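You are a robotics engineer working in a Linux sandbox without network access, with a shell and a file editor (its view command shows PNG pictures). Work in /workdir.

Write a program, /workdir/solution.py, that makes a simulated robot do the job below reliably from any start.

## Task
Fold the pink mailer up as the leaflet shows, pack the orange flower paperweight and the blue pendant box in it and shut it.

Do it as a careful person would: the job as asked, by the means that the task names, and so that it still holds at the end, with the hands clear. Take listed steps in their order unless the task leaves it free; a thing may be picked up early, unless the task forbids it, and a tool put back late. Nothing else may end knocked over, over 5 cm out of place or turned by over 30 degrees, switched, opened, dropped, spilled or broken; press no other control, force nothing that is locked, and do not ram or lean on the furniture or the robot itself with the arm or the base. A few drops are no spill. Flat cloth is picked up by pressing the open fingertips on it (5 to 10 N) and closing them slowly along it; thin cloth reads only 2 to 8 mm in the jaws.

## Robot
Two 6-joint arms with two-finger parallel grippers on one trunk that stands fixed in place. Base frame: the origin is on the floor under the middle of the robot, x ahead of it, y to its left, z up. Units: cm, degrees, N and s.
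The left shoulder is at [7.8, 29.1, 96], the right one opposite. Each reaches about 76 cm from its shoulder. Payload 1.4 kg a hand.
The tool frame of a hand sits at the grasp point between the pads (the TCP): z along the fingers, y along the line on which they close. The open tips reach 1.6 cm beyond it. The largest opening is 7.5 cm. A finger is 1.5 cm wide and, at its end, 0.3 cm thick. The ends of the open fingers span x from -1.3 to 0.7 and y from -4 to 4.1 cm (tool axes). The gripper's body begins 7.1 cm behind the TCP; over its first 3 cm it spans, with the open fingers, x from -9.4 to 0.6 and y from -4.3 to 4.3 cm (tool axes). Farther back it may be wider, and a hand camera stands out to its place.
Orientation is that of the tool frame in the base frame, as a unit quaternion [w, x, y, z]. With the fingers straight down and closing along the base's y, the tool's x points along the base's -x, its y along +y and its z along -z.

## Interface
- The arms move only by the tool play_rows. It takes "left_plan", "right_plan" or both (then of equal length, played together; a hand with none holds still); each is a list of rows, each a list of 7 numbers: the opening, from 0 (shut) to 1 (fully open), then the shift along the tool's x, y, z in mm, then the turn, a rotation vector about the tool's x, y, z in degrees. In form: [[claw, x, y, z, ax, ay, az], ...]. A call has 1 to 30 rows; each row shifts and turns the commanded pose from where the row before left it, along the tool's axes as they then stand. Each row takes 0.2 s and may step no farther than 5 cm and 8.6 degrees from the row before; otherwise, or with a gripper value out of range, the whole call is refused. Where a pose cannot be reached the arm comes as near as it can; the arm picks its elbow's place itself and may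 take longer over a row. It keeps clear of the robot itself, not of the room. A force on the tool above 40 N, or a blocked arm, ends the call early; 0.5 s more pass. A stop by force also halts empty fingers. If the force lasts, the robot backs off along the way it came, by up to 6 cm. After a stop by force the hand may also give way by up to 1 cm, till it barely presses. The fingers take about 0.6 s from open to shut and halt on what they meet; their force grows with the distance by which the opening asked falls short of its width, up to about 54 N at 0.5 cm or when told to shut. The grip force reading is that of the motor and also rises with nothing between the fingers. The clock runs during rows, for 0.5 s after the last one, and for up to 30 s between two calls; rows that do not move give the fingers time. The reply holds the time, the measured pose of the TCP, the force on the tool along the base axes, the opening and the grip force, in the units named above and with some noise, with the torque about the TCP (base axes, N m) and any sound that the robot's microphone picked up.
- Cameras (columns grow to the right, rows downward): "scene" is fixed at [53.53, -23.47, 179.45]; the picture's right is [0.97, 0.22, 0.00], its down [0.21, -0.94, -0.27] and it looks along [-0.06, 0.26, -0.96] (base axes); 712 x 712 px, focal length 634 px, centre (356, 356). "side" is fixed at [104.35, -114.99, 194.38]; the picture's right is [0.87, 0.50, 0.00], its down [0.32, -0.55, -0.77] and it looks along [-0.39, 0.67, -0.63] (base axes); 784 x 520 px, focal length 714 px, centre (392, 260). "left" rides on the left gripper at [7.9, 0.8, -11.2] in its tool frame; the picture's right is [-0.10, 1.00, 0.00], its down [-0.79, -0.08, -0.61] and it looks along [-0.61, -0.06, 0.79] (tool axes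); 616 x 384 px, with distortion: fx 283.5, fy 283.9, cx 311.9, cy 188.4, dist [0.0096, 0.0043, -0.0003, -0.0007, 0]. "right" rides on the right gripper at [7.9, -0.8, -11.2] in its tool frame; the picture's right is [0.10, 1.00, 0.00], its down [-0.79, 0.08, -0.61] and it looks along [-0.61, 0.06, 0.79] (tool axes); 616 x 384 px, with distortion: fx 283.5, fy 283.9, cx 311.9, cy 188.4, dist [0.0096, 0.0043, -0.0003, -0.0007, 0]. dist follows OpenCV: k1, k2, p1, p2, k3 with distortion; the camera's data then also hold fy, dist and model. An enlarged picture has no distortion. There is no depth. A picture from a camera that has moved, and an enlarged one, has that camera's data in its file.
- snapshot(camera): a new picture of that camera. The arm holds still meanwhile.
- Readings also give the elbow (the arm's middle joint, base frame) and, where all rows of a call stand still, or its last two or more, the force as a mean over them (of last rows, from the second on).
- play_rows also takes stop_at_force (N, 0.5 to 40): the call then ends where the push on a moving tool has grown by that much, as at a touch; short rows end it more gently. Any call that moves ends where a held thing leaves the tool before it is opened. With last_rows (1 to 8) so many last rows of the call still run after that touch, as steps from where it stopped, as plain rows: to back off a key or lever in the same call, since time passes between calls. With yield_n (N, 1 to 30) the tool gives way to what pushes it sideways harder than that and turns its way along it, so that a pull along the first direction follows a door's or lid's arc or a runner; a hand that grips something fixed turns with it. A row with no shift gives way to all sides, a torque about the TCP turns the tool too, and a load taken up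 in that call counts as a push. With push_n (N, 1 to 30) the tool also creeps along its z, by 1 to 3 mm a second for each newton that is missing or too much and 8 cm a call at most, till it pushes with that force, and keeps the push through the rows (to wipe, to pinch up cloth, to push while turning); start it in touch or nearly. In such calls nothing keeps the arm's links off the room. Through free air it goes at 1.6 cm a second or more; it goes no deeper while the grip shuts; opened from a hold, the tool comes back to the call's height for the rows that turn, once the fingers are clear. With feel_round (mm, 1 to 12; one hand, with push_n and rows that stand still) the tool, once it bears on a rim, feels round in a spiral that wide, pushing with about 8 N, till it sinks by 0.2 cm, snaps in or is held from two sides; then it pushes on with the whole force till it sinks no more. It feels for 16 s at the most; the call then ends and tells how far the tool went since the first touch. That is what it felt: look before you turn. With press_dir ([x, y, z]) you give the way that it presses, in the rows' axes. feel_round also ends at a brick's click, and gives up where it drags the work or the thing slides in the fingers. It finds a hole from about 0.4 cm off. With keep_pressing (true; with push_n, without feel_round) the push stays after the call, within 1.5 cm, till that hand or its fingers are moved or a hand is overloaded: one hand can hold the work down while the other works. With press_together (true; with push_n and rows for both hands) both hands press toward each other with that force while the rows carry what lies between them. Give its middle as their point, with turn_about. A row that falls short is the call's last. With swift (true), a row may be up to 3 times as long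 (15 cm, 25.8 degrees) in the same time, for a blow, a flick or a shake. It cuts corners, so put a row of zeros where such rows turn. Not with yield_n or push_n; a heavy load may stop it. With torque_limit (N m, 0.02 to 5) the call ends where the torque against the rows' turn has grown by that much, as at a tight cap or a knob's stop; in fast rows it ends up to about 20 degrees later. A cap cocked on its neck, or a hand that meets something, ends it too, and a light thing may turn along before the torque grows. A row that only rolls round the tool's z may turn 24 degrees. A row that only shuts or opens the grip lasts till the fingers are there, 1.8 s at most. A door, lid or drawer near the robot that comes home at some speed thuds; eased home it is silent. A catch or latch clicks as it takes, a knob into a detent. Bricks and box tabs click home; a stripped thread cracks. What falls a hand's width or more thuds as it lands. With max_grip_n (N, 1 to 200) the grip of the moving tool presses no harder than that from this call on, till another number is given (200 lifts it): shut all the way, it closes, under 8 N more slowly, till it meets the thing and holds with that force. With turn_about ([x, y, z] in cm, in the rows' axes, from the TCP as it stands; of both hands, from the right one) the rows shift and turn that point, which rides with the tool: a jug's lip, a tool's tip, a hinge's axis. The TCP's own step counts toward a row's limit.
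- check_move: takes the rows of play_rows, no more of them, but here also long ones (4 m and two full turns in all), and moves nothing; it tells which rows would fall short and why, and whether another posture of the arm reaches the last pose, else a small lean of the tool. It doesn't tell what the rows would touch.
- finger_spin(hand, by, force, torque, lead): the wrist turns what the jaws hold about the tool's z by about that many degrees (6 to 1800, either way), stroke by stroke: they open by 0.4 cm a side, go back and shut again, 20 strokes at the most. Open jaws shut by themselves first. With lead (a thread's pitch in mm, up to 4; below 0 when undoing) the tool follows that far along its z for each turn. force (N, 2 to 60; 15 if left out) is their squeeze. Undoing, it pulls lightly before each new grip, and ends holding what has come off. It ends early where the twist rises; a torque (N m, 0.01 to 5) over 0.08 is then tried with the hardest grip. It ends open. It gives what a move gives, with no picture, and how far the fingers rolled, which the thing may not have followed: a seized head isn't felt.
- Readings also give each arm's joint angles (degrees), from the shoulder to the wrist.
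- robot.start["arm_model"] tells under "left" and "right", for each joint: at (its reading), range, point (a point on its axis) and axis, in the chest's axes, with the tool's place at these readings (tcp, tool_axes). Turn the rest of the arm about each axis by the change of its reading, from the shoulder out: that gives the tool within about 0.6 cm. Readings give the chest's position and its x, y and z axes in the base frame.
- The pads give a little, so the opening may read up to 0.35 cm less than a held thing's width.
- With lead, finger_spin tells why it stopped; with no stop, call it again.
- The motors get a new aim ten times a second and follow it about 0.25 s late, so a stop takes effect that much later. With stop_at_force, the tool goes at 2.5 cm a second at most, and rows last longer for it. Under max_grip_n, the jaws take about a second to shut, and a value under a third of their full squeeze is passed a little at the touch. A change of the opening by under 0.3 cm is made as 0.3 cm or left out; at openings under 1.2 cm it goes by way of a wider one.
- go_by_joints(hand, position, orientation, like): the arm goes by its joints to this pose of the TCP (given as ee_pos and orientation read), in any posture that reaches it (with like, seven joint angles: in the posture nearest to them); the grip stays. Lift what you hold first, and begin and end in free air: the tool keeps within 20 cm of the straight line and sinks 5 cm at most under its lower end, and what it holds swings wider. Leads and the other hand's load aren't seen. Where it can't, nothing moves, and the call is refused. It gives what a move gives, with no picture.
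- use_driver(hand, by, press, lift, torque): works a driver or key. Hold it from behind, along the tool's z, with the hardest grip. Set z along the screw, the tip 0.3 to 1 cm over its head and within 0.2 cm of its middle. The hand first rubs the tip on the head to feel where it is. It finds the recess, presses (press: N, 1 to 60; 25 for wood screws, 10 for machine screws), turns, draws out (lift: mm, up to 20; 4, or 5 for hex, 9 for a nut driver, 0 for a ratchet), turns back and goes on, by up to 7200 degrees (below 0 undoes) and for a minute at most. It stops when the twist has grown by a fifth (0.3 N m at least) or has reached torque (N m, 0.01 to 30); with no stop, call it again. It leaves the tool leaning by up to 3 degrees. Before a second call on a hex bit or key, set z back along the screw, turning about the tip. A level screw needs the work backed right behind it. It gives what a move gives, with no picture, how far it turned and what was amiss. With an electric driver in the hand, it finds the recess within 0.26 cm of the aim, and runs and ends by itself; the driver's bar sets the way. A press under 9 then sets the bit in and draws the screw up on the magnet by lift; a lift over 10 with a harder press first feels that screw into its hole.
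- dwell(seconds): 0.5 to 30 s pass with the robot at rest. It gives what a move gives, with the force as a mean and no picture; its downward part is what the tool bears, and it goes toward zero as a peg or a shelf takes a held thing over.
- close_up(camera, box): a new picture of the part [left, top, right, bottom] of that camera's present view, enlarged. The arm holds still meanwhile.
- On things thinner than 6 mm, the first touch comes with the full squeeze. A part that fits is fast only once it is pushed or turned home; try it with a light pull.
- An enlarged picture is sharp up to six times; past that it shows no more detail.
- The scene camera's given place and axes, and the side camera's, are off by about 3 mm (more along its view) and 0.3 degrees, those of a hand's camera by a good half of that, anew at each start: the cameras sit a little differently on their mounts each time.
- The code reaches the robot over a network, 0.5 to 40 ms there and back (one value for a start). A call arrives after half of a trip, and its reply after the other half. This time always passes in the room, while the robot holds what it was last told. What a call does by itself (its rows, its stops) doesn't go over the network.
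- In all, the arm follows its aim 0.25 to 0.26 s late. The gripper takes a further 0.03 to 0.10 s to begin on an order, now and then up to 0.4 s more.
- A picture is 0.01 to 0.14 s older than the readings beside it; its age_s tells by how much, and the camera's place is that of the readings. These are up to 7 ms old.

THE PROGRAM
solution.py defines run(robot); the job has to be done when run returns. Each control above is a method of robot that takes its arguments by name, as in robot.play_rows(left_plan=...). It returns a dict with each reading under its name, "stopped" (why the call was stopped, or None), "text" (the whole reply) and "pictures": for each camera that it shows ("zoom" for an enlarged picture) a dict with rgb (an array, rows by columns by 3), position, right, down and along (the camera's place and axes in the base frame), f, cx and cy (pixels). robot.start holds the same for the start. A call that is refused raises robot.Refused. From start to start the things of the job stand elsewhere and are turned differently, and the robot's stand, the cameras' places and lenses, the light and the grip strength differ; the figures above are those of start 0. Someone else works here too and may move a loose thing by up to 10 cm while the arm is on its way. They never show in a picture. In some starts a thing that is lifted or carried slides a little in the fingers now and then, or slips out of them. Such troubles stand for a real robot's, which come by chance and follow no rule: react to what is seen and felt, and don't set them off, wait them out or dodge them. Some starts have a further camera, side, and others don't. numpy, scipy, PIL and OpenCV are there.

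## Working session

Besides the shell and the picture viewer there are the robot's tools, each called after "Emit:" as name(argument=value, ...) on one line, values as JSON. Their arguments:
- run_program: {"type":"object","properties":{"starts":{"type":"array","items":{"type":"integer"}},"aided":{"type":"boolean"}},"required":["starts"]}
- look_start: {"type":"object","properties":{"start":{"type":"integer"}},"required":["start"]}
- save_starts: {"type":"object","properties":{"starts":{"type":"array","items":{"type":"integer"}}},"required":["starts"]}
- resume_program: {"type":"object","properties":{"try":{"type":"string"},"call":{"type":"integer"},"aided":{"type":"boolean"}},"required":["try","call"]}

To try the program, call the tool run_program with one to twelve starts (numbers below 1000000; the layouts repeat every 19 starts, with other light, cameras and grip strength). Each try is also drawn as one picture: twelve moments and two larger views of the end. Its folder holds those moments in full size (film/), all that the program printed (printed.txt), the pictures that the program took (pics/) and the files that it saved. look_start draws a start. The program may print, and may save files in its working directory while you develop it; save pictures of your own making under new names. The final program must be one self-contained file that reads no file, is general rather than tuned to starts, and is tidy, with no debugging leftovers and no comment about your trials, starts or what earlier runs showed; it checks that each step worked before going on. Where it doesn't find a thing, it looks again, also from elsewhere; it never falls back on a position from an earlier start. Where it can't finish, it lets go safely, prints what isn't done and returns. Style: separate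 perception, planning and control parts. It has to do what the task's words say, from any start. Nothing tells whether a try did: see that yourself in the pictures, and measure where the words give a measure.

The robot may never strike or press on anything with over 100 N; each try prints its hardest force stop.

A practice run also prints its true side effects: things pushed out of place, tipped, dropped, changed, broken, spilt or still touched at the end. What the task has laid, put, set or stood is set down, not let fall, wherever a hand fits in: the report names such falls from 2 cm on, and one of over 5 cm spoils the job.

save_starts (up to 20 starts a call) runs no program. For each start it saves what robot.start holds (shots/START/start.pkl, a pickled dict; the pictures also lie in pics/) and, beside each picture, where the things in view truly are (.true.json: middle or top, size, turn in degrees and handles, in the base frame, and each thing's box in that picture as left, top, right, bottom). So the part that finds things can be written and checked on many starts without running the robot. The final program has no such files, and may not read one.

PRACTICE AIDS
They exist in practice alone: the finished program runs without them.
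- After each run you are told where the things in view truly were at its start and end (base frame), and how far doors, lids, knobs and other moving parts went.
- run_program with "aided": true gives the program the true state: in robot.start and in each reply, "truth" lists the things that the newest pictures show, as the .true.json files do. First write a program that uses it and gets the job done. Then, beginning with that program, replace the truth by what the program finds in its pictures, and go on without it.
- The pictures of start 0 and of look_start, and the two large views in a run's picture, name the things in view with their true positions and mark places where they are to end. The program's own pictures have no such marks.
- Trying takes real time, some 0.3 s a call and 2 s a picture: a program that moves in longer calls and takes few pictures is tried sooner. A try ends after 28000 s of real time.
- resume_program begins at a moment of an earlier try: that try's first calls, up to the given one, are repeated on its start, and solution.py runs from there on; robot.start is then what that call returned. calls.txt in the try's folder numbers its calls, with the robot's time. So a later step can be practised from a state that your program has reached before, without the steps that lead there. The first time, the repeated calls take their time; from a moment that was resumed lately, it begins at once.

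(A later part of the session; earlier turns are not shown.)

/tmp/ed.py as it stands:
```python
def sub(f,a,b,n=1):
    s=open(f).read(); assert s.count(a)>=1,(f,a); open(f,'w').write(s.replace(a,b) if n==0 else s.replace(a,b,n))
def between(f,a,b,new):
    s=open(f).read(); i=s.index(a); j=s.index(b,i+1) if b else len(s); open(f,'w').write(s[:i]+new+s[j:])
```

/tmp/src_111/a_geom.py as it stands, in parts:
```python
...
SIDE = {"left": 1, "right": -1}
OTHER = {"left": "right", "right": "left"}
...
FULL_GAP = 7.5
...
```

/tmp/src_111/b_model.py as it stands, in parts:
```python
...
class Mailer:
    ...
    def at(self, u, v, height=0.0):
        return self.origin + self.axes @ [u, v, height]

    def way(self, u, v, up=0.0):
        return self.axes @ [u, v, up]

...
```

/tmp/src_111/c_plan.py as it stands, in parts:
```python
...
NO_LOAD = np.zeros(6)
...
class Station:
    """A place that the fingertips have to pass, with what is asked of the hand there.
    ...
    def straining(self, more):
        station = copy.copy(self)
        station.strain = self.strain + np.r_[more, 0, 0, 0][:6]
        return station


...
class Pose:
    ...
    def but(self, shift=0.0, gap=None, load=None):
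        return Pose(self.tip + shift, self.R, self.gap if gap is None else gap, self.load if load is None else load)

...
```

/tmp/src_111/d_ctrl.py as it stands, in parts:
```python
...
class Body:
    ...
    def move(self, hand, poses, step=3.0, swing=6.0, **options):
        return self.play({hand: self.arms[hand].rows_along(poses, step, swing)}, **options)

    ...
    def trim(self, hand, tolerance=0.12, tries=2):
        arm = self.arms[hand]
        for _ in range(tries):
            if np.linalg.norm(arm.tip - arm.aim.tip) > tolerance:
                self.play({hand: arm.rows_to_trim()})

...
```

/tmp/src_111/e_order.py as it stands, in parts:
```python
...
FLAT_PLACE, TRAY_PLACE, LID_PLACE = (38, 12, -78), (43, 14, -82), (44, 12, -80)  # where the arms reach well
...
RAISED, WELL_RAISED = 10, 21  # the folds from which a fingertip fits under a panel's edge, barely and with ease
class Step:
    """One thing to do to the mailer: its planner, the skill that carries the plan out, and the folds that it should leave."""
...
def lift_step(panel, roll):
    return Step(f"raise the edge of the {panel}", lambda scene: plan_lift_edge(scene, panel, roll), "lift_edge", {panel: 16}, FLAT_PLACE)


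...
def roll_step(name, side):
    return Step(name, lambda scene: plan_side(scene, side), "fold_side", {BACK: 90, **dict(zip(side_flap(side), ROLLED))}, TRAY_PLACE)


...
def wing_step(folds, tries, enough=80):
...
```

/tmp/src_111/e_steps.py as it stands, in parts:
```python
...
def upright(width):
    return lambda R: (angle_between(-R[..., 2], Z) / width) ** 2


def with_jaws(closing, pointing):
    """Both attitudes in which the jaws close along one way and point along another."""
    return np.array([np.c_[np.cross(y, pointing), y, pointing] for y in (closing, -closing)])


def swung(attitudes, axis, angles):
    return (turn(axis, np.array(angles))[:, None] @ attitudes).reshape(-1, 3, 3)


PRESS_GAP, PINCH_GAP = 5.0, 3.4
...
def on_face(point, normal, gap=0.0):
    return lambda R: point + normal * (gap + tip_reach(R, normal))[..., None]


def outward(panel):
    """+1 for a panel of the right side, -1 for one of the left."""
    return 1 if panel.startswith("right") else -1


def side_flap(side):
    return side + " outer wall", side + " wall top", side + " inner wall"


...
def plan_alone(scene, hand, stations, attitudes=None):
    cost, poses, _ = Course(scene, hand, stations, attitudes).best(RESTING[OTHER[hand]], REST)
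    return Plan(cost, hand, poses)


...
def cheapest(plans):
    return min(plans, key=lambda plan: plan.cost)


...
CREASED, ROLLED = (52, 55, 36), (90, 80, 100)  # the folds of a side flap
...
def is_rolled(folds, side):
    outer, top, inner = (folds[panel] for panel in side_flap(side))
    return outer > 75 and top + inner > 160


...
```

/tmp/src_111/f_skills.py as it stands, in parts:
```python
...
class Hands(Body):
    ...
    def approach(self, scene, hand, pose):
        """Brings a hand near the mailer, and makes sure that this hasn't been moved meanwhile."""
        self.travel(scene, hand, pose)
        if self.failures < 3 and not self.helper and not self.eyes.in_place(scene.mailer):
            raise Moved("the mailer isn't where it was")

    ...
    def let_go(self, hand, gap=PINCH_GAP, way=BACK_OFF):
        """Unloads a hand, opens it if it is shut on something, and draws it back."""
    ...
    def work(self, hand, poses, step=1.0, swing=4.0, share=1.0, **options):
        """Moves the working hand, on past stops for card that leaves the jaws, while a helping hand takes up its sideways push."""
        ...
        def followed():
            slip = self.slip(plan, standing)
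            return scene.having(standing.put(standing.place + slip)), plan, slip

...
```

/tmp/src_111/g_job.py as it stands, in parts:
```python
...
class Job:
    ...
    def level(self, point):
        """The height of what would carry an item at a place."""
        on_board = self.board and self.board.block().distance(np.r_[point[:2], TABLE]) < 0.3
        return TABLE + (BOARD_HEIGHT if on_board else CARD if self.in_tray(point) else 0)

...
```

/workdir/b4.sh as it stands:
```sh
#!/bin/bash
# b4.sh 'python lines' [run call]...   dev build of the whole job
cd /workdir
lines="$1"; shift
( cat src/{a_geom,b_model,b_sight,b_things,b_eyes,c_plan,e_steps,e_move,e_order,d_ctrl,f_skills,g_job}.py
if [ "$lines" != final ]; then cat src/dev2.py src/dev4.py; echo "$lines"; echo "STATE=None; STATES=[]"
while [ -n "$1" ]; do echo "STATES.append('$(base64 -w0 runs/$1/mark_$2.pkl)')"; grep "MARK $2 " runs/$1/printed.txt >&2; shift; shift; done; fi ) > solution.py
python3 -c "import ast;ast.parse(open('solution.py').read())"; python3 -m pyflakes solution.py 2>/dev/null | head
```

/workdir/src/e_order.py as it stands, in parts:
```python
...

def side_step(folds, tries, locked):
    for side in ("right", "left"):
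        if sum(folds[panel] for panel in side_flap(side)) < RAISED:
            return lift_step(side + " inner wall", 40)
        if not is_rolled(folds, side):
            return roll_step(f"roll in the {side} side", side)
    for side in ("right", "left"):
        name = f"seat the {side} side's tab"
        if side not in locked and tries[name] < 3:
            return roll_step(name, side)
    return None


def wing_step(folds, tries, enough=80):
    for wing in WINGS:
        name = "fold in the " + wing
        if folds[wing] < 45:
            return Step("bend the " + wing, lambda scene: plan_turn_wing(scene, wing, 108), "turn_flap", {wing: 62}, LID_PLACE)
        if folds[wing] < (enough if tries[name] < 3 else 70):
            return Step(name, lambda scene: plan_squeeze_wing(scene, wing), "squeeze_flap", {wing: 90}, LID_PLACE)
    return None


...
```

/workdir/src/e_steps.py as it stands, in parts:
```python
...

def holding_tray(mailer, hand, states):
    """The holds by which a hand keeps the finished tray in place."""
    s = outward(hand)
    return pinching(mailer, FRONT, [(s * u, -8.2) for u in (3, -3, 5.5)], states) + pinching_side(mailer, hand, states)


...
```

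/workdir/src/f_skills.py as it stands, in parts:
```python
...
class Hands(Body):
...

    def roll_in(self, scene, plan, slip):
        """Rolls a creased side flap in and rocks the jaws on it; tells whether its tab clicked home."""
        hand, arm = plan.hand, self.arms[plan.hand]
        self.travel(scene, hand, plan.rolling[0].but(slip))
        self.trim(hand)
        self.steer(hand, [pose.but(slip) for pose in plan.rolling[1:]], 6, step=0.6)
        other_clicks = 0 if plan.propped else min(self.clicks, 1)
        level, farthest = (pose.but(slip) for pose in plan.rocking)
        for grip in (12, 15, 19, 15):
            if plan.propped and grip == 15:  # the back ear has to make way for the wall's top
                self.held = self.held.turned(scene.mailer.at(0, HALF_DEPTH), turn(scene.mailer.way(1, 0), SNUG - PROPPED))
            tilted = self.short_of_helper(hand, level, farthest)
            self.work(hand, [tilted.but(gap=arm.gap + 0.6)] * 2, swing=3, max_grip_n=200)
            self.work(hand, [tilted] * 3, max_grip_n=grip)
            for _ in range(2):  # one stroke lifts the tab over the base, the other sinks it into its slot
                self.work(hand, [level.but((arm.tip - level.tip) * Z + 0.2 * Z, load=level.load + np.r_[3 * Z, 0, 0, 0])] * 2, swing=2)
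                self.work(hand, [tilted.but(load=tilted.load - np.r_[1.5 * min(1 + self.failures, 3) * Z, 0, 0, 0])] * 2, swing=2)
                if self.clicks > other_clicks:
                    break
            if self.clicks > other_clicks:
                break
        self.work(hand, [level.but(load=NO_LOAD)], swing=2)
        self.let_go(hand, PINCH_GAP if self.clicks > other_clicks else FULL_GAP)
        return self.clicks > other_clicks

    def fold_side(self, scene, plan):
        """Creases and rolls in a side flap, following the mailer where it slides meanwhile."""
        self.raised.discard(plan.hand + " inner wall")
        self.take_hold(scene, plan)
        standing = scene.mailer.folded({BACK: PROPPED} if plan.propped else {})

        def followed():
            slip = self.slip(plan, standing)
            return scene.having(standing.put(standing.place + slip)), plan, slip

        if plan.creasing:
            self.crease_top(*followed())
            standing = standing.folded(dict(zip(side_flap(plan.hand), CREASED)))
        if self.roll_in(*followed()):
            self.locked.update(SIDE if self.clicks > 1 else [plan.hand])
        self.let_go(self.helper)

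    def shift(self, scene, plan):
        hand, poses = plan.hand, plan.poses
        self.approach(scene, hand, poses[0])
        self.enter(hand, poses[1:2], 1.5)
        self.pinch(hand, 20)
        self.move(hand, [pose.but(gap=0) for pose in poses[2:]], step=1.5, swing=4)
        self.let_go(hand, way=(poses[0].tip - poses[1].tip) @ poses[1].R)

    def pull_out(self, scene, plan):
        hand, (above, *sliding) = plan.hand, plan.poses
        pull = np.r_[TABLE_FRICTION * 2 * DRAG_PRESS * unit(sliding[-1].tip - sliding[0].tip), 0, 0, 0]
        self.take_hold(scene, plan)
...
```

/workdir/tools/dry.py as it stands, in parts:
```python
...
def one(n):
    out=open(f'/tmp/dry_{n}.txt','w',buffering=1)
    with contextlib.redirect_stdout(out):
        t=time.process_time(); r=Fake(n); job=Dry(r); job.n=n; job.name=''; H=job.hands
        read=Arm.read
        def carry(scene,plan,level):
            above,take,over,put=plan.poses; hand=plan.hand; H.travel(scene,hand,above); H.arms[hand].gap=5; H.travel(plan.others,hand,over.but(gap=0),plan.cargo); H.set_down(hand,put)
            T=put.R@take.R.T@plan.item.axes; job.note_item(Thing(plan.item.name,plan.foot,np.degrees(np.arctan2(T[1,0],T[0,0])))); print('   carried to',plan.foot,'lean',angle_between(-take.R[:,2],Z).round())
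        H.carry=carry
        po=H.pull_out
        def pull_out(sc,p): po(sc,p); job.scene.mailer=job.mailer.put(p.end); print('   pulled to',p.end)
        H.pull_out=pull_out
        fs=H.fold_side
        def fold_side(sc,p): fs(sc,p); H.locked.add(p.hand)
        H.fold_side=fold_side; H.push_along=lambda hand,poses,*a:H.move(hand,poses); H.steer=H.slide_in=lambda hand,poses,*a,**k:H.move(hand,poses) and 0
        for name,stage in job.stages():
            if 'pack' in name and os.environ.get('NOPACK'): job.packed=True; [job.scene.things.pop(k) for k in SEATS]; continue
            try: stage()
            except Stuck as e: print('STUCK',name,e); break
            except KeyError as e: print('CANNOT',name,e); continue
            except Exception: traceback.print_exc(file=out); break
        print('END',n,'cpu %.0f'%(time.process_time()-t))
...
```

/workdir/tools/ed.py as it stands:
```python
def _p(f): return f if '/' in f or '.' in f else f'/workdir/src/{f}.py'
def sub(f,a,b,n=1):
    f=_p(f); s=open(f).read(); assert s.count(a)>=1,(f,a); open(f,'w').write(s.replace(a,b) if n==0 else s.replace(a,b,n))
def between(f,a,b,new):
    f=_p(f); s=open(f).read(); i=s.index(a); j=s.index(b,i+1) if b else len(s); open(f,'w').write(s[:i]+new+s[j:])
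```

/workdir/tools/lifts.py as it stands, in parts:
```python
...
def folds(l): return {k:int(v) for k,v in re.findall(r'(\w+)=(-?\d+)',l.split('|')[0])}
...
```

```bash
cd /workdir && python3 tools/brief.py 108_start128 | grep -A1 "side" | grep -v "^roll.*mv" | cut -c1-300;  python3 tools/brief.py 107_start112 | grep -A1 "side" | grep -v "^roll.*mv" | cut -c1-300; cat src/dev4.py; grep -n "def \|TRACE" src/dev2.py
```

```text
(shift0.1) => 39.4,-1.7,-84  ERR [-0.85, -0.27, 0.29] #540
--
(shift0.2) => 38.1,-5.3,-46  ERR [-0.64, -0.25, -0.05] RWT+15 #661
--
[l30] <773 ['heard: click']> => 39.2,13.9,-82 BW=86 LIW=100 LOW=90 LWT=79 ERR [-0.67, -0.25, -0.45] RWT+14 #784
[r34] <518 ['heard: click']> => 39.4,16.9,-83 BW=90 RIW=100 ROW=90 RWT=79 #528
roll in the left side @528 [l27] <584 ['heard: click']> => 39.4,16.7,-83 LFE=89 LOW=90 LIW=98 LWT=81 #596
[r10] => 39.2,16.2,-82 #618

import time as _time
def mark(job,name):
    r=job.hands.robot
    open(f'mark_{r.n}.pkl','wb').write(zlib.compress(pickle.dumps((r.n,r.T,_dump(job))))); print('MARK',r.n,name,'stage',job.at,'t',r.t,'real %.0f'%(_time.time()-T0))
T0=_time.time()
class Enough(Exception): pass
class DevJob(Job):
    def look(s,doubtful=()):
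        t0=_time.process_time(); s.guess=(s.mailer,list(doubtful)); Job.look(s,doubtful); m=s.mailer; T=s.hands.robot.T
        print('LOOK',m.place,short(m.folds),'agree %.2f'%AGREE[0],'cpu %.1f'%(_time.process_time()-t0))
        if 'pink mailer' in T:
            t=true_mailer(s.hands.robot); print('TRUE',t.place,short(t.folds),'| err',m.place-t.place,short({k:m.folds[k]-v for k,v in t.folds.items() if abs(m.folds[k]-v)>3}))
        mark(s,'')
        s.looks=getattr(s,'looks',0)+1
        if s.looks>=LOOKS: raise Enough
    def get_ready(s):
        Job.get_ready(s)
        if TOUCH: touch_test(s)
    def make_room(s,planner,fav,e=False):
        p=Job.make_room(s,planner,fav,e); print('  plan',p.hand,round(p.cost)); return p
    def move_mailer(s,goal): print('  move to',goal); Job.move_mailer(s,goal)
    def attempt(s,step,e=False): print('STEP',step.name,'call',s.hands.robot.n); Job.attempt(s,step,e)
def spy(cls,name,show):
    f=getattr(cls,name) if not isinstance(cls,dict) else cls[name]
    def g(*a,**k):
        t=_time.process_time(); r=f(*a,**k); print('  ',name,show(a,r),'cpu %.1f'%(_time.process_time()-t)); return r
    cls.__setitem__(name,g) if isinstance(cls,dict) else setattr(cls,name,g)
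spy(Eyes,'calibrate',lambda a,r:np.round(np.median(r),2))
spy(globals(),'plan_move',lambda a,r:(r.end,r.hand,round(r.cost,1),[(p[1].tip-a[0].mailer.origin)@a[0].mailer.axes for p in(r.poses,r.hold_poses) if p]))
#lambda a,r:(a[1][-1],round(r.cost,1),[(p[1].tip-a[0].mailer.origin)@a[0].mailer.axes for p in(r.poses,r.hold_poses) if p]))
#lambda a,r:(a[1][-1],r.hand,round(r.cost,1)))
spy(globals(),'find_place',lambda a,r:r)
AGREE=[0]; _fm=fit_mailer
def fit_mailer(above,*a):
    m=_fm(above,*a); AGREE[0]=agreement(above,m)[0]; return m
def _inp(self,mailer):
    view=self.view_of(mailer); seen=fit_place(view,mailer); print('   in_place',seen.place-mailer.place,'%.2f %d'%agreement(view,seen)); self.view_of=lambda m:view
    r=_inp0(self,mailer); del self.view_of; return r
_inp0=Eyes.in_place; Eyes.in_place=_inp
QUIET=True; TRACE=(); TOUCH=False
_note=Body.note
def _logged(s,reading):
    _note(s,reading); r=s.robot; n,kw=r.n,r.kw
    if not hasattr(r,'T'): return reading
    f=sys._getframe(1); chain=[]; m=None
    while f:
        chain.append(f.f_code.co_name)
        if isinstance(f.f_locals.get('self'),Job) and f.f_locals['self'].scene: m=f.f_locals['self'].mailer
        f=f.f_back
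    chain=[c for c in chain[::-1] if hasattr(Hands,c) and c not in('play','move')]
    true=None
    if set(chain)&set(TRACE) and 'travel' not in chain:
        s.eyes.as_given(TRACE_CAM,m.at(0,4,3),20 if TRACE_CAM=='scene' else 0) if TRACE_CAM in s.eyes.lenses else r.close_up(camera='side',box=side_box(r,m))
        if 'pink mailer' in r.T: t=true_mailer(r); true=(t.place,t.folds,r.T['pink mailer'].get('tilt'))
    rec=dict(n=n,t=r.t,kw=kw,chain=chain,place=m and m.place,true=true,text=[l[:160] for l in reading['text'].split('\n') if not l.startswith(('left_','right_','chest','time_s','left joints','right joints','stops so far'))],
        arms={h:dict(tip=a.tip,R=a.pose[1],aim=a.aim.tip,aimR=a.aim.R,load=a.aim.load,agap=a.aim.gap,gap=a.gap,grip=a.grip,force=a.force,q=a.read_joints) for h,a in s.arms.items()})
    with open('log.pkl','ab') as out: pickle.dump(rec,out)
    return reading
Body.note=_logged
TRACE_CAM='scene'
def side_box(r,m):
    p=SIDE_CAM; d=m.at(0,3,3)-p['position']; z=d@p['along']; u=np.array([p['cx']+p['f']*(d@p['right'])/z,p['cy']+p['f']*(d@p['down'])/z]); k=20*p['f']/z
    return [int(x) for x in (*(u-k),*(u+k))]
LOOKS,UNTIL,FROM=999,99,None
def prepare(job): pass
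def run(robot):
    global SIDE_CAM; SIDE_CAM=robot.start.get('pictures',{}).get('side')
    global STATE
    if STATES:
        now={t['name'].replace('pink mailer ',''):t for t in robot.start.get('truth',[])}
        def far(S):
            T=pickle.loads(zlib.decompress(base64.b64decode(S)))[1]
            return sum(np.abs(np.subtract(t.get('centre',0),T[k].get('centre',0))).sum()+abs(t.get('now',0)-T[k].get('now',0)) for k,t in now.items() if k in T)
        STATE=min(STATES,key=far)
    if STATE: job=restore(robot); job.looks=0
    else: job=DevJob(Counted(robot)); job.at=0
    if FROM is not None: job.at=FROM
    if SIDE_CAM is None: SIDE_CAM=getattr(job,'side_cam',None)
    if SIDE_CAM: job.side_cam={k:v for k,v in SIDE_CAM.items() if k!='rgb'}
    try:
        prepare(job)
        for k,(name,stage) in enumerate(job.stages()):
            if job.at<=k<=UNTIL: job.at=k; print('STAGE',name); stage()
    except Stuck as e: print('STUCK',e); job.hands.release(job.scene)
    except Enough: pass
    if not STATE and QUIET: print('\n'*40)
def touch_test(job):
    H=job.hands; m=job.mailer
    for hand in SIDE:
        for lean in (0,35):
            p=m.at(0,8,CARD); lk=lambda R:((angle_between(-R[...,2],Z)-lean)/6)**2
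            plan=plan_alone(job.scene,hand,[Station(on_face(p,Z,2.5),lk,touching=tuple(PANELS)),Station(on_face(p,Z),lk,touching=tuple(PANELS),steady=50)])
            if plan.cost>FAIR: continue
            H.travel(job.scene,hand,plan.poses[0]); a=H.arms[hand]; low=plan.poses[1]; H.move(hand,[low.but(.5*Z)]*2,step=.8); H.trim(hand); z=[]
            for f in (3,6): H.move(hand,[low.but(load=-f*Z)]*3,step=.4); z.append(a.tip[2]-low.tip[2])
            print('TOUCH',hand,angle_between(-low.R[:,2],Z).round(),np.array(z),(a.tip-low.tip)[:2]); H.move(hand,[low,plan.poses[0]])
        H.rest(job.scene)
5:    def __init__(s,robot,n=0,T=None): s.robot=robot; s.n=n; s.start=robot.start; s.Refused=robot.Refused; s.T=T or {}; s.take(robot.start); s.t=0; s.kw={}
6:    def take(s,r):
9:    def __getattr__(s,name):
10:        def call(**kw):
18:    def persistent_id(s,o): return 'robot' if isinstance(o,Counted) else None
19:    def reducer_override(s,o):
24:    def __init__(s,n): s.n=n
25:def _dump(o):
27:        def persistent_id(s,o): return 'robot' if isinstance(o,Counted) else ('new',o.n) if isinstance(o,Ref) else None
29:def _load(data,robot):
32:        def persistent_load(s,k):
36:def mark(job,name):
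39:def restore(robot):
41:def true_mailer(r):
44:def short(f): return ' '.join(f'{SHORT(k)}={v:.0f}' for k,v in f.items() if abs(v)>.9)
```

```bash
cd /workdir && sed -n 36,44p src/dev2.py | cut -c1-330; python3 tools/brief.py 108_start128 | grep "#634" | cut -c1-300; python3 tools/log.py 108_start128 594 626 r | cut -c1-150; grep -n "def set_jaws" -B1 -A8 src/d_ctrl.py; grep -n "def trim" -A14 src/d_ctrl.py; grep -n "def but\|def turned\|def toward" -A5 src/c_plan.py | head -40
```

```text
def mark(job,name):
    r=job.body.robot; job.body.reading=None
    open(f'mark_{name}.pkl','wb').write(zlib.compress(pickle.dumps((r.n,r.T,_dump(job))))); print('MARK',name,'call',r.n,'t',r.t)
def restore(robot):
    n,T,d=pickle.loads(zlib.decompress(base64.b64decode(STATE))); return _load(d,Counted(robot,n,T))
def true_mailer(r):
    m=r.T['pink mailer']; return Mailer(m['centre'],m['yaw'],{k:t['now'] for k,t in r.T.items() if 'now' in t})
SHORT=lambda k:''.join(w[0].upper() for w in k.split())
def short(f): return ' '.join(f'{SHORT(k)}={v:.0f}' for k,v in f.items() if abs(v)>.9)
[r34] <589 ['stopped in row 2 (right hand): the held thing left the tool; the commanded pose is now the measured one'> => 38.6,-0.9,-85 BW=81 RBE=90 RIW=102 LFE=89 ROW=90 RWT=77 ERR [-0.69, -0.24, -0.16] RWT+15 #634
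594 steer>work |R 6.9,-0.6,2.4 lag 0.3,-0.0,-0.1 ld 3,-1,0 f 0,4,-3 g 2.12/1
595 roll_in>work |R 6.4,-0.6,2.5 lag 1.1,-0.1,-0.1 ld -2,0,0 f -4,5,-1 g 2.74/1
596 roll_in>work |R 6.9,-0.6,2.5 lag 0.5,-0.1,-0.1 ld -2,0,0 f -5,4,-1 g 1.32/5
597 roll_in>work |R 7.2,-0.2,2.6 lag 0.5,-0.5,0.1 ld -2,0,3 f 5,-5,7 g 0.96/13
598 roll_in>work |R 7.3,-0.3,2.5 lag 0.2,-0.4,-0.1 ld -2,0,-2 f -8,4,-4 g 1.00/15
599 roll_in>work |R 7.3,-0.2,2.6 lag 0.4,-0.5,0.1 ld -2,0,3 f 5,-6,8 g 0.97/13
600 roll_in>work |R 7.3,-0.3,2.5 lag 0.2,-0.3,-0.1 ld -2,0,-2 f -6,3,-3 g 1.00/15
601 roll_in>work |R 7.4,-1.0,2.4 lag 0.0,0.3,0.0 ld -2,0,0 f -7,6,-1 g 1.61/1
602 roll_in>work |R 7.4,-0.9,2.4 lag -0.1,0.3,-0.0 ld -2,0,0 f -6,5,-1 g 1.30/11
603 roll_in>work |R 7.5,-0.6,2.4 lag 0.2,-0.1,0.2 ld -2,0,3 f 5,-6,7 g 0.92/28
604 roll_in>work |R 7.4,-0.6,2.6 lag -0.0,-0.1,-0.2 ld -2,0,-2 f -10,4,-7 g 1.01/33
605 roll_in>work |R 7.5,-0.5,2.4 lag 0.2,-0.1,0.3 ld -2,0,3 f 6,-6,7 g 0.92/28
606 roll_in>work |R 7.4,-0.6,2.6 lag -0.0,-0.1,-0.2 ld -2,0,-2 f -10,4,-6 g 1.01/33
607 roll_in>work |R 7.4,-0.8,2.3 lag -0.0,0.1,0.1 ld -2,0,0 f -4,3,1 g 1.62/1
608 roll_in>work |R 7.6,-0.8,2.3 lag -0.2,0.1,0.1 ld -2,0,0 f -4,1,0 g 1.26/17
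609 roll_in>work |R 7.5,-0.6,2.4 lag 0.2,-0.1,0.1 ld -2,0,3 f 5,-6,6 g 0.90/27
610 roll_in>work |R 7.5,-0.6,2.5 lag -0.1,-0.0,-0.1 ld -2,0,-2 f -10,7,-5 g 1.01/33
611 roll_in>work |R 7.5,-0.5,2.6 lag 0.2,-0.1,0.2 ld -2,0,3 f 5,-6,7 g 0.94/16
612 roll_in>work |R 7.5,-0.6,2.4 lag -0.1,-0.0,-0.0 ld -2,0,-2 f -8,4,-5 g 1.10/19
613 roll_in>work |R 7.6,-1.0,2.3 lag -0.3,0.3,0.1 ld -2,0,0 f -7,6,-2 g 1.73/1
614 roll_in>work |R 7.6,-0.9,2.4 lag -0.3,0.2,0.0 ld -2,0,0 f -8,6,-2 g 1.45/11
615 roll_in>work |R 7.4,-0.8,2.4 lag 0.3,0.1,0.2 ld -2,0,3 f 5,-5,5 g 0.96/13
616 roll_in>work |R 7.5,-0.7,2.5 lag -0.2,0.1,-0.1 ld -2,0,-2 f -8,3,-5 g 1.24/18
617 roll_in>work |R 7.4,-0.7,2.5 lag 0.3,0.0,0.3 ld -2,0,3 f 5,-5,6 g 0.95/16
618 roll_in>work |R 7.5,-0.7,2.4 lag -0.2,0.0,-0.0 ld -2,0,-2 f -9,6,-5 g 1.27/20
619 roll_in>work |R 7.6,-0.7,2.1 lag 0.1,0.0,0.3 ld 0,0,0 f 4,-5,3 g 0.94/13
620 roll_in>let_go |R 7.8,-0.8,2.1 lag -0.1,0.2,0.3 ld 0,0,0 f 3,-5,2 g 7.50/0
621 roll_in>let_go |R 7.7,-2.7,6.3 lag 0.1,-0.2,-0.0 ld 0,0,0 f 2,-5,2 g 7.50/0
622 fold_side>let_go |R 7.9,-3.2,6.2 lag -0.1,0.3,0.1 ld 0,0,0 f 1,-4,2 g 7.50/0
623 fold_side>let_go |R 7.9,-3.2,6.2 lag -0.1,0.3,0.1 ld 0,0,0 f 1,-4,3 g 7.50/0
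624 rest>travel
625 rest>send_afresh |R 28.9,-11.0,28.3 lag 0.1,-0.1,-0.2 ld 0,0,0 f 0,-0,-1 g 7.50/0
626 rest>travel
178-
179:    def set_jaws(self, hand, gap, force=200):
180-        """Opens or shuts the jaws with the arm still, and waits till they are there or hold something."""
181-        arm = self.arms[hand]
182-        arm.aim = arm.aim.but(gap=gap)
183-        for _ in range(3):
184-            self.play({hand: [[gap / FULL_GAP, 0, 0, 0, 0, 0, 0]] * 3}, max_grip_n=force)
185-            if abs(arm.gap - gap) < 0.2 or arm.grip > min(force / 2, 20):
186-                return
187-
188:    def trim(self, hand, tolerance=0.12, tries=2):
189-        arm = self.arms[hand]
190-        for _ in range(tries):
191-            if np.linalg.norm(arm.tip - arm.aim.tip) > tolerance:
192-                self.play({hand: arm.rows_to_trim()})
193-
194-    def move_both(self, routes, step):
195-        """Leads both hands through their poses, in step with each other."""
196-        plans = {hand: [] for hand in routes}
197-        for poses in zip(*routes.values()):
198-            legs = {hand: (self.arms[hand].aim, pose) for hand, pose in zip(routes, poses)}
199-            count = max(max(np.linalg.norm(b.tip - a.tip) / step, np.linalg.norm(rot_log(a.R.T @ b.R)) / 5, np.linalg.norm(b.load - a.load) / 3) for a, b in legs.values())
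200-            for share in np.linspace(0, 1, int(count) + 2)[1:]:
201-                for hand, (a, b) in legs.items():
202-                    plans[hand] += self.arms[hand].rows_to(a.toward(b, share))
179:    def but(self, shift=0.0, gap=None, load=None):
180-        return Pose(self.tip + shift, self.R, self.gap if gap is None else gap, self.load if load is None else load)
181-
182:    def turned(self, pivot, T):
183-        return Pose(pivot + T @ (self.tip - pivot), T @ self.R, self.gap, self.load)
184-
185-    def distance(self, other):
186-        return np.linalg.norm(other.tip - self.tip) + np.linalg.norm(rot_log(self.R.T @ other.R)) / 15 + abs(other.gap - self.gap) / 2
187-
188:    def toward(self, other, share):
189-        R = self.R @ rot_exp(share * rot_log(self.R.T @ other.R))
190-        return Pose(self.tip + share * (other.tip - self.tip), R, other.gap, self.load + share * (other.load - self.load))
191-
192-
193-def finely(poses, step):
```

```bash
cd /workdir && sed -n '/^class Station/,/^class Course/p' src/c_plan.py | head -60; sed -n '/^def on_face/,/^def /p;/^def with_jaws/,/^def /p;/^def upright/,/^def /p' src/*.py; sed -n '/def shut_lid/,/def slip/p' src/f_skills.py | head -50; sed -n '/def move(/,/def set_jaws/p' src/d_ctrl.py
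```

```text
class Station:
    """A place that the fingertips have to pass, with what is asked of the hand there.

    place and liking are functions of the hand's attitudes; liking is a cost, about 1 for a fair one.
    load is the push that is planned there, strain the hardest that it may come to.
    """

    def __init__(self, place, liking, gap=0.0, mailer=None, touching=(), load=NO_LOAD, steady=1.0, turned=np.eye(3), attitudes=None):
        self.place = place if callable(place) else lambda R: np.broadcast_to(place, R.shape[:-1])
        self.liking, self.gap, self.mailer, self.touching, self.steady = liking, gap, mailer, touching, steady
        self.load, self.turned, self.attitudes = np.r_[load, 0, 0, 0][:6], turned, attitudes
        self.strain, self.alone = self.load, False  # alone: passed only while the other arm rests

    def straining(self, more):
        station = copy.copy(self)
        station.strain = self.strain + np.r_[more, 0, 0, 0][:6]
        return station


class Course:
def upright(width):
    return lambda R: (angle_between(-R[..., 2], Z) / width) ** 2


def with_jaws(closing, pointing):
def with_jaws(closing, pointing):
    """Both attitudes in which the jaws close along one way and point along another."""
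    return np.array([np.c_[np.cross(y, pointing), y, pointing] for y in (closing, -closing)])


def swung(attitudes, axis, angles):
def on_face(point, normal, gap=0.0):
    return lambda R: point + normal * (gap + tip_reach(R, normal))[..., None]


def outward(panel):
def upright(width=35): return lambda R:(degs(-R[...,2],Z)/width)**2
def over(x,lim,width): return (np.maximum(x-lim,0)/width)**2
def on_face(P,n,off=0): return lambda R:P+n*(CARD/2+off+tip_reach(R,n))[...,None]
def sweep_stations(m,panel,u,v,angles,**kw):
    def shut_lid(self, scene, plan):
        hand, (above, near, *closing, away) = plan.hand, plan.poses
        self.approach(scene, hand, above)
        self.trim(hand)
        self.move(hand, [near], step=0.6, max_grip_n=25)
        self.steer(hand, closing, 9, step=0.4, give_up=3.2)
        self.work(hand, [closing[-1].but(load=-force * Z) for force in (10, 10, 18, 18)])
        self.wait(30)
        self.work(hand, [closing[-1].but(load=NO_LOAD)] + [away.but(-3.7 * Z)] * 3 + [away], max_grip_n=200)

    def slip(self, plan, mailer):
    def move(self, hand, poses, step=3.0, swing=6.0, **options):
        return self.play({hand: self.arms[hand].rows_along(poses, step, swing)}, **options)

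    def set_jaws(self, hand, gap, force=200):
```

Emit:
run_program(starts=[167], aided=true)

```text
start 167: the program ran to its end; ended at 97 s after 58 calls; force stops 0; side effects: none; picture: runs/112_start167/film.png
truly, at the start (base frame, cm): pink mailer middle [30.5, 13.3, 74.1], turned -18.0 degrees; orange flower paperweight middle [49.9, -14.7, 76.2], turned 39.0 degrees; pink mailer inside top [30.6, 13.7, 74.3], turned -18.0 degrees; blue pendant box middle [43.3, -6.6, 76.1], turned 44.0 degrees; pink mailer back wall middle [32.9, 20.7, 74.1], turned to -0.0 degrees (shut 90.0, open 0.0); pink mailer front wall middle [28.1, 5.9, 74.1], turned to 0.0 degrees (shut 90.0, open 0.0); pink mailer left outer wall middle [19.5, 16.8, 74.1], turned to -0.0 degrees (shut 90.0, open 0.0); pink mailer left back ear middle [22.6, 23.9, 74.1], turned to 0.0 degrees (shut 90.0, open 0.0); pink mailer right outer wall middle [41.4, 9.8, 74.1], turned to -0.0 degrees (shut 90.0, open 0.0); pink mailer left front ear middle [17.9, 9.3, 74.1], turned to -0.0 degrees (shut 90.0, open 0.0); pink mailer left wall top middle [16.7, 17.7, 74.1], turned to -0.0 degrees (shut 90.0, open 0.0); pink mailer right back ear middle [43.1, 17.3, 74.1], turned to 0.0 degrees (shut 90.0, open 0.0); pink mailer lid middle [35.2, 28.0, 74.1], turned to -0.0 degrees (shut 90.0, open 0.0); pink mailer right front ear middle [38.4, 2.7, 74.1], turned to -0.0 degrees (shut 90.0, open 0.0); pink mailer right wall top middle [44.3, 8.9, 74.1], turned to -0.0 degrees (shut 90.0, open 0.0); pink mailer left inner wall middle [13.9, 18.6, 74.1], turned to -0.0 degrees (shut 90.0, open 0.0)
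truly, at the end (base frame, cm): pink mailer middle [30.5, 13.3, 74.1], turned -18.0 degrees; orange flower paperweight middle [49.9, -14.7, 76.2], turned 39.0 degrees; pink mailer inside top [30.6, 13.7, 74.3], turned -18.0 degrees; blue pendant box middle [43.3, -6.6, 76.1], turned 44.0 degrees; pink mailer left lid wing middle [26.1, 31.0, 74.1], turned to 0.0 degrees (shut 90.0, open 0.0); pink mailer lid middle [35.2, 28.0, 74.1], turned to -0.0 degrees (shut 90.0, open 0.0); pink mailer tuck flap middle [37.4, 34.9, 74.1], turned to -0.0 degrees (shut 90.0, open 0.0); pink mailer left back ear middle [22.6, 23.9, 74.1], turned to 0.0 degrees (shut 90.0, open 0.0); pink mailer back wall middle [32.9, 20.7, 74.1], turned to -0.0 degrees (shut 90.0, open 0.0); pink mailer right lid wing middle [44.4, 25.1, 74.1], turned to 0.0 degrees (shut 90.0, open 0.0); mailer leaflet middle [56.2, 37.8, 87.3], turned -60.0 degrees; pink mailer left outer wall middle [19.5, 16.8, 74.1], turned to -0.0 degrees (shut 90.0, open 0.0); pink mailer right back ear middle [43.1, 17.3, 74.1], turned to 0.0 degrees (shut 90.0, open 0.0); pink mailer left wall top middle [16.7, 17.7, 74.1], turned to -0.0 degrees (shut 90.0, open 0.0); pink mailer left inner wall middle [13.9, 18.6, 74.1], turned to -0.0 degrees (shut 90.0, open 0.0); pink mailer right outer wall middle [41.4, 9.8, 74.1], turned to -0.0 degrees (shut 90.0, open 0.0)
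truly, parts that move: pink mailer back wall turns from 90 (shut) to 0 (open) degrees: -0 at the start, -0 to -0 on the way, -0 at the end; pink mailer front wall turns from 90 (shut) to 0 (open) degrees: 0 at the start, 0 to 0 on the way, 0 at the end; pink mailer left outer wall turns from 90 (shut) to 0 (open) degrees: -0 at the start, -0 to -0 on the way, -0 at the end; pink mailer left back ear turns from 90 (shut) to 0 (open) degrees: 0 at the start, 0 to 0 on the way, 0 at the end; pink mailer right outer wall turns from 90 (shut) to 0 (open) degrees: -0 at the start, -0 to -0 on the way, -0 at the end; pink mailer left front ear turns from 90 (shut) to 0 (open) degrees: -0 at the start, -0 to -0 on the way, -0 at the end; pink mailer left wall top turns from 90 (shut) to 0 (open) degrees: -0 at the start, -0 to -0 on the way, -0 at the end; pink mailer right back ear turns from 90 (shut) to 0 (open) degrees: 0 at the start, 0 to 0 on the way, 0 at the end
STAGE find the things
   in_place [ 0.   -0.    0.01] 0.90 360
   calibrate 0.89 cpu 9.8
LOOK [ 30.12  13.26 -17.88] TF=-1 LBE=2 LOW=1 agree 0.90 cpu 1.7
TRUE [ 30.5  13.3 -18. ]  | err [-0.38 -0.04  0.12] 
MARK 58  stage 0 t 0 real 72
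```

```bash
cd /workdir && ./py <<'EOF'
from ed import *
sub('e_steps','''def holding_tray(mailer, hand, states):
''','''def plan_press_side(scene, side):
    """Shut fingertips, set across the top of a rolled side, press its tab into its slot."""
    mailer, across = scene.mailer, scene.mailer.way(1, 0)
    ridge, touching = mailer.at(outward(side) * 8.1, 0, 5.55), (*side_flap(side), side + " front ear", side + " back ear")
    above, upon = (Station(on_face(ridge, Z, height), upright(20), touching=touching, steady=40) for height in (2.5, 0))
    attitudes = swung(with_jaws(mailer.way(0, 1), -Z), across, range(-9, 25, 3))
    plan = cheapest(plan_alone(scene, hand, [above, upon, upon.straining(-25 * Z)], attitudes) for hand in SIDE)
    plan.side = side
    return plan


def holding_tray(mailer, hand, states):
''')
between('e_order','def side_step(','def wing_step(','''def seat_step(side, tries, rounds):
    """Presses on a rolled side and rocks it by turns."""
    press, rock = f"press the {side} side's tab home", f"rock the {side} side's tab home"
    if tries[press] < min(max(tries[f"roll in the {side} side"], 1) + tries[rock], 6):
        return Step(press, lambda scene: plan_press_side(scene, side), "press_side", dict(zip(side_flap(side), ROLLED)), TRAY_PLACE)
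    return roll_step(rock, side) if tries[rock] < rounds else None


def side_step(folds, tries, locked):
    for side, rounds in (("right", 1), ("left", 1), ("right", 3), ("left", 3)):
        if sum(folds[panel] for panel in side_flap(side)) < RAISED:
            return lift_step(side + " inner wall", 40)
        if not is_rolled(folds, side):
            return roll_step(f"roll in the {side} side", side)
        if side not in locked and (step := seat_step(side, tries, rounds)):
            return step
    return None


''')
sub('f_skills','''        other_clicks = 0 if plan.propped else min(self.clicks, 1)
''','''        other_clicks = self.other_clicks(scene, hand)
''')
sub('f_skills','''    def roll_in(self, scene, plan, slip):
        """Rolls a creased side flap in and rocks the jaws on it; tells whether its tab clicked home."""
''','''    def other_clicks(self, scene, side):
        """How many of the clicks heard so far may be those of the other side's tab."""
        return min(self.clicks, int(scene.mailer.folds[OTHER[side] + " outer wall"] >= 80))

    def note_lock(self, side, other_clicks):
        if self.clicks > other_clicks:
            self.locked.update(SIDE if self.clicks > 1 else [side])

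    def roll_in(self, scene, plan, slip):
        """Rolls a creased side flap in and rocks the jaws on it till its tab clicks home."""
''')
sub('f_skills','''        self.work(hand, [level.but(load=NO_LOAD)], swing=2)
        self.let_go(hand, PINCH_GAP if self.clicks > other_clicks else FULL_GAP)
        return self.clicks > other_clicks
''','''        self.work(hand, [level.but(load=NO_LOAD)], swing=2)
        self.let_go(hand, PINCH_GAP if self.clicks > other_clicks else FULL_GAP)
        self.note_lock(hand, other_clicks)
''')
sub('f_skills','''        if self.roll_in(*followed()):
            self.locked.update(SIDE if self.clicks > 1 else [plan.hand])
        self.let_go(self.helper)
''','''        self.roll_in(*followed())
        self.let_go(self.helper)

    def press_side(self, scene, plan):
        hand, (above, upon, _) = plan.hand, plan.poses
        other_clicks = self.other_clicks(scene, plan.side)
        self.approach(scene, hand, above)
        self.move(hand, [upon.but(0.7 * Z)] * 2, step=1)
        self.trim(hand)
        for force in (4, 10, 17, 25):
            if self.clicks == other_clicks:
                self.move(hand, [upon.but(load=-force * Z)] * 2, step=0.5)
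        self.note_lock(plan.side, other_clicks)
        self.move(hand, [upon, upon.but(0.7 * Z), above], step=0.7)
''')
EOF
sed -i 's/H.fold_side=fold_side;/H.fold_side=fold_side if not os.environ.get("NOCLICK") else fs;/' tools/dry.py
./b4.sh 'UNTIL=0' && NOCLICK=1 NOPACK=1 timeout 560 python3 tools/dry.py 9 15 2>&1 | tail -n 6; grep -i "side\|Trace\|error" /tmp/dry_9.txt /tmp/dry_15.txt | cut -c1-150
```

```text
/tmp/dry_9.txt:  roll in the right side right 24  cpu 0
/tmp/dry_9.txt:  press the right side's tab home left 1  cpu 0
/tmp/dry_9.txt:CANNOT roll in the sides "cannot rock the right side's tab home"
/tmp/dry_15.txt:  roll in the right side right 30  cpu 20
/tmp/dry_15.txt:  press the right side's tab home left 1  cpu 0
/tmp/dry_15.txt:CANNOT roll in the sides "cannot rock the right side's tab home"
```

```bash
cd /workdir && ./py <<'EOF'
from ed import *
sub('e_order','(("right", 1), ("left", 1), ("right", 3), ("left", 3))','(("right", 0), ("left", 0), ("right", 3), ("left", 3))')
EOF
./b4.sh 'UNTIL=0' && NOCLICK=1 NOPACK=1 timeout 560 python3 tools/dry.py 9 2>&1 | tail -n 6; grep -i "side\|Trace\|error" /tmp/dry_9.txt | cut -c1-150
./b4.sh 'FROM=5; UNTIL=5; LOOKS=8; TRACE=("press_side","roll_in")
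def prepare(job):
    r=job.hands.robot; r.n=623; job.hands.wait(0.5); job.eyes.view("scene"); t=true_mailer(r)
    job.scene.mailer=t.put(t.place+[-0.38,0,0]); job.look()
' 112_start167 58; sed -n '/def note/,/def play/p;/def wait/,/^$/p' src/d_ctrl.py | head -40; sed -n '/def read/,/^$/p' src/d_ctrl.py
```

```text
  roll in the right side right 24  cpu 0
  press the right side's tab home left 1  cpu 0
  roll in the left side left 26  cpu 0
  press the left side's tab home left 1  cpu 0
  rock the right side's tab home right 11  cpu 0
  press the right side's tab home left 1  cpu 0
  rock the right side's tab home right 11  cpu 0
  press the right side's tab home left 1  cpu 6
  rock the right side's tab home right 8  cpu 6
  press the right side's tab home left 1  cpu 0
  rock the left side's tab home left 7  cpu 0
  press the left side's tab home left 1  cpu 0
  rock the left side's tab home left 7  cpu 0
  press the left side's tab home left 2  cpu 6
  rock the left side's tab home left 7  cpu 6
  press the left side's tab home left 1  cpu 0
    def note(self, reading):
        self.clicks += sum(line.count("click") for line in reading["text"].splitlines() if line.startswith("heard"))
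        for arm in self.arms.values():
            if arm.hand + "_ee_pos" in reading:
                arm.read(reading)
        return reading

    def play(self, plans, **options):
    def wait(self, seconds):
        self.note(self.robot.dwell(seconds=seconds))
    def read(self, reading):
        R = Rotation.from_quat(np.roll(reading[self.hand + "_orientation"], -1)).as_matrix()
        self.read_pose = reading[self.hand + "_ee_pos"] + R @ TIP, R
        self.read_joints = inverse(self.hand, *self.read_pose)[0]
        self.gap = reading[self.hand + "_finger_gap"]
        self.grip = reading[self.hand + "_gripper_force"]
        self.force = np.array(reading[self.hand + "_ft_force"])
MARK 58  stage 0 t 0 real 72
```

```bash
cd /workdir && sed -n '/def send_afresh/,/^$/p' src/d_ctrl.py; ./b4.sh 'FROM=5; UNTIL=5; LOOKS=8; TRACE=("press_side","roll_in")
def prepare(job):
    r=job.hands.robot; r.n=623; job.hands.wait(0.5); job.eyes.view("scene"); t=true_mailer(r)
    for h in SIDE: job.hands.send_afresh(h)
    job.scene.mailer=t.put(t.place+[-0.38,0,0]); job.look()
' 112_start167 58
```

```text
    def send_afresh(self, hand):
        """Sends an arm in free air to its aim outright, when it isn't known just where rows have left its command."""
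        arm = self.arms[hand]
        tip, R = forward(hand, arm.misreading.reading(arm.aim.tip, arm.aim.R))
        self.note(self.robot.go_by_joints(hand=hand, position=list(tip - R @ TIP), orientation=list(np.roll(Rotation.from_matrix(R).as_quat(), 1))))
        arm.command, arm.adrift = (tip, R), False
MARK 58  stage 0 t 0 real 72
```

Emit:
resume_program(try="111_start167", call=623, aided=true)

```text
start 167: the program ran to its end; ended at 1359 s after 137 calls; force stops 0; side effects: none; picture: runs/113_start167/film.png
truly, at the start (base frame, cm): pink mailer middle [30.5, 13.3, 74.1], turned -18.0 degrees; orange flower paperweight middle [49.9, -14.7, 76.2], turned 39.0 degrees; pink mailer inside top [30.6, 13.7, 74.3], turned -18.0 degrees; blue pendant box middle [43.3, -6.6, 76.1], turned 44.0 degrees; pink mailer back wall middle [32.9, 20.7, 74.1], turned to -0.0 degrees (shut 90.0, open 0.0); pink mailer front wall middle [28.1, 5.9, 74.1], turned to 0.0 degrees (shut 90.0, open 0.0); pink mailer left outer wall middle [19.5, 16.8, 74.1], turned to -0.0 degrees (shut 90.0, open 0.0); pink mailer left back ear middle [22.6, 23.9, 74.1], turned to 0.0 degrees (shut 90.0, open 0.0); pink mailer right outer wall middle [41.4, 9.8, 74.1], turned to -0.0 degrees (shut 90.0, open 0.0); pink mailer left front ear middle [17.9, 9.3, 74.1], turned to -0.0 degrees (shut 90.0, open 0.0); pink mailer left wall top middle [16.7, 17.7, 74.1], turned to -0.0 degrees (shut 90.0, open 0.0); pink mailer right back ear middle [43.1, 17.3, 74.1], turned to 0.0 degrees (shut 90.0, open 0.0); pink mailer lid middle [35.2, 28.0, 74.1], turned to -0.0 degrees (shut 90.0, open 0.0); pink mailer right front ear middle [38.4, 2.7, 74.1], turned to -0.0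 degrees (shut 90.0, open 0.0); pink mailer right wall top middle [44.3, 8.9, 74.1], turned to -0.0 degrees (shut 90.0, open 0.0); pink mailer left inner wall middle [13.9, 18.6, 74.1], turned to -0.0 degrees (shut 90.0, open 0.0)
truly, at the end (base frame, cm): pink mailer middle [43.4, 13.9, 74.1], turned -81.0 degrees; orange flower paperweight middle [49.9, -14.7, 76.2], turned 39.0 degrees; pink mailer inside top [43.8, 13.9, 74.3], turned -81.0 degrees; blue pendant box middle [43.3, -6.6, 76.1], turned 44.0 degrees; pink mailer left lid wing middle [47.2, 24.2, 84.5], turned to 1.2 degrees (shut 90.0, open 0.0); pink mailer tuck flap middle [48.7, 14.7, 91.7], turned to 1.0 degrees (shut 90.0, open 0.0); pink mailer left wall top middle [42.1, 22.3, 79.5], turned to 79.7 degrees (shut 90.0, open 0.0); pink mailer left front ear middle [39.3, 21.9, 76.6], turned to 89.5 degrees (shut 90.0, open 0.0); pink mailer left outer wall middle [42.1, 22.6, 76.8], turned to 89.6 degrees (shut 90.0, open 0.0); pink mailer left inner wall middle [42.2, 21.9, 77.0], turned to 99.4 degrees (shut 90.0, open 0.0); pink mailer lid middle [48.6, 14.7, 84.4], turned to -0.1 degrees (shut 90.0, open 0.0); pink mailer left back ear middle [45.0, 22.7, 76.7], turned to 89.4 degrees (shut 90.0, open 0.0); mailer leaflet middle [56.2, 37.8, 87.3], turned -60.0 degrees; pink mailer front wall middle [38.3, 13.1, 76.8], turned to 90.7 degrees (shut 90.0, open 0.0); pink mailer back wall middle [48.5, 14.7, 76.8], turned to 89.3 degrees (shut 90.0, open 0.0); pink mailer right lid wing middle [50.1, 5.2, 84.5], turned to -1.4 degrees (shut 90.0, open 0.0)
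truly, parts that move: pink mailer back wall turns from 90 (shut) to 0 (open) degrees: -0 at the start, -0.1 to 90.6 on the way, 89.3 at the end; pink mailer front wall turns from 90 (shut) to 0 (open) degrees: 0 at the start, 0 to 159.4 on the way, 90.7 at the end; pink mailer left outer wall turns from 90 (shut) to 0 (open) degrees: -0 at the start, -0.8 to 90.6 on the way, 89.6 at the end; pink mailer left back ear turns from 90 (shut) to 0 (open) degrees: 0 at the start, 0 to 150.6 on the way, 89.4 at the end; pink mailer right outer wall turns from 90 (shut) to 0 (open) degrees: -0 at the start, -0.1 to 90.5 on the way, 89.5 at the end; pink mailer left front ear turns from 90 (shut) to 0 (open) degrees: -0 at the start, -73.8 to 158 on the way, 89.5 at the end; pink mailer left wall top turns from 90 (shut) to 0 (open) degrees: -0 at the start, -0.1 to 93.2 on the way, 79.7 at the end; pink mailer right back ear turns from 90 (shut) to 0 (open) degrees: 0 at the start, 0 to 152.5 on the way, 89.4 at the end
LOOK [ 40.82  17.13 -64.  ] FW=92 BW=82 TF=2 RFE=54 RBE=48 ROW=119 RWT=88 RIW=104 LFE=90 LBE=91 LOW=1 LIW=19 LLW=1 agree 0.84 cpu 6.5
TRUE [ 41.2  17.1 -64. ] FW=91 BW=82 TF=1 RLW=-1 LFE=89 LBE=90 LIW=20 LLW=1 | err [-0.38  0.03  0.  ] RFE=54 RBE=48 ROW=119 RWT=88 RIW=104
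MARK 631  stage 5 t 0 real 1551
STAGE roll in the sides
STEP press the right side's tab home call 631
  plan left 0
   in_place [ 0.02 -0.02  0.13] 0.83 173
TEXT 644 ['heard: click']
LOOK [ 40.81  17.13 -64.01] FW=92 BW=87 TF=2 RFE=85 RBE=45 ROW=91 RWT=80 RIW=100 RLW=-1 LFE=90 LBE=90 LOW=1 LIW=19 agree 0.90 cpu 9.4
TRUE [ 41.2  17.1 -64. ] FW=91 BW=87 TF=1 RFE=89 RBE=90 ROW=90 RWT=85 RIW=95 RLW=-1 LFE=89 LBE=90 LIW=20 LLW=1 | err [-0.39  0.03 -0.01] RFE=-4 RBE=-44 RWT=-5 RIW=5
MARK 652  stage 5 t 0 real 1580
STEP roll in the left side call 652
   find_place [ 43  14 -82] cpu 4.5
  move to [ 43  14 -82]
   plan_move (array([ 43.,  14., -82.]), 'left', np.float64(0.1), [array([ 3.  , -5.05,  3.3 ])]) cpu 3.4
   in_place [ 0.02 -0.01  0.12] 0.86 101
LOOK [ 42.92  14.07 -81.82] FW=92 BW=87 TF=2 RFE=92 RBE=88 ROW=90 RWT=80 RIW=100 RLW=-1 LFE=91 LBE=91 LIW=20 LLW=1 agree 0.93 cpu 4.5
TRUE [ 43.3  14.  -82. ] FW=91 BW=87 TF=1 RFE=89 RBE=89 ROW=90 RWT=85 RIW=95 RLW=-1 LFE=89 LBE=90 LIW=20 LLW=1 | err [-0.38  0.07  0.18] RWT=-5 RIW=5
MARK 665  stage 5 t 0 real 1617
  plan left 27
   in_place [-0.01 -0.   -0.05] 0.92 189
TEXT 745 ['heard: click']
LOOK [ 43.04  13.92 -81.54] FW=91 BW=90 L=-1 TF=2 RFE=92 RBE=88 ROW=90 RWT=80 RIW=100 RLW=-2 LFE=88 LBE=91 LOW=90 LWT=80 LIW=100 LLW=1 agree 0.95 cpu 13.8
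TRUE [ 43.4  13.9 -81. ] FW=91 BW=89 TF=1 RFE=89 RBE=89 ROW=90 RWT=83 RIW=96 RLW=-1 LFE=90 LBE=89 LOW=90 LWT=80 LIW=99 LLW=1 | err [-0.36  0.02 -0.54] RIW=4
MARK 760  stage 5 t 0 real 1809
```

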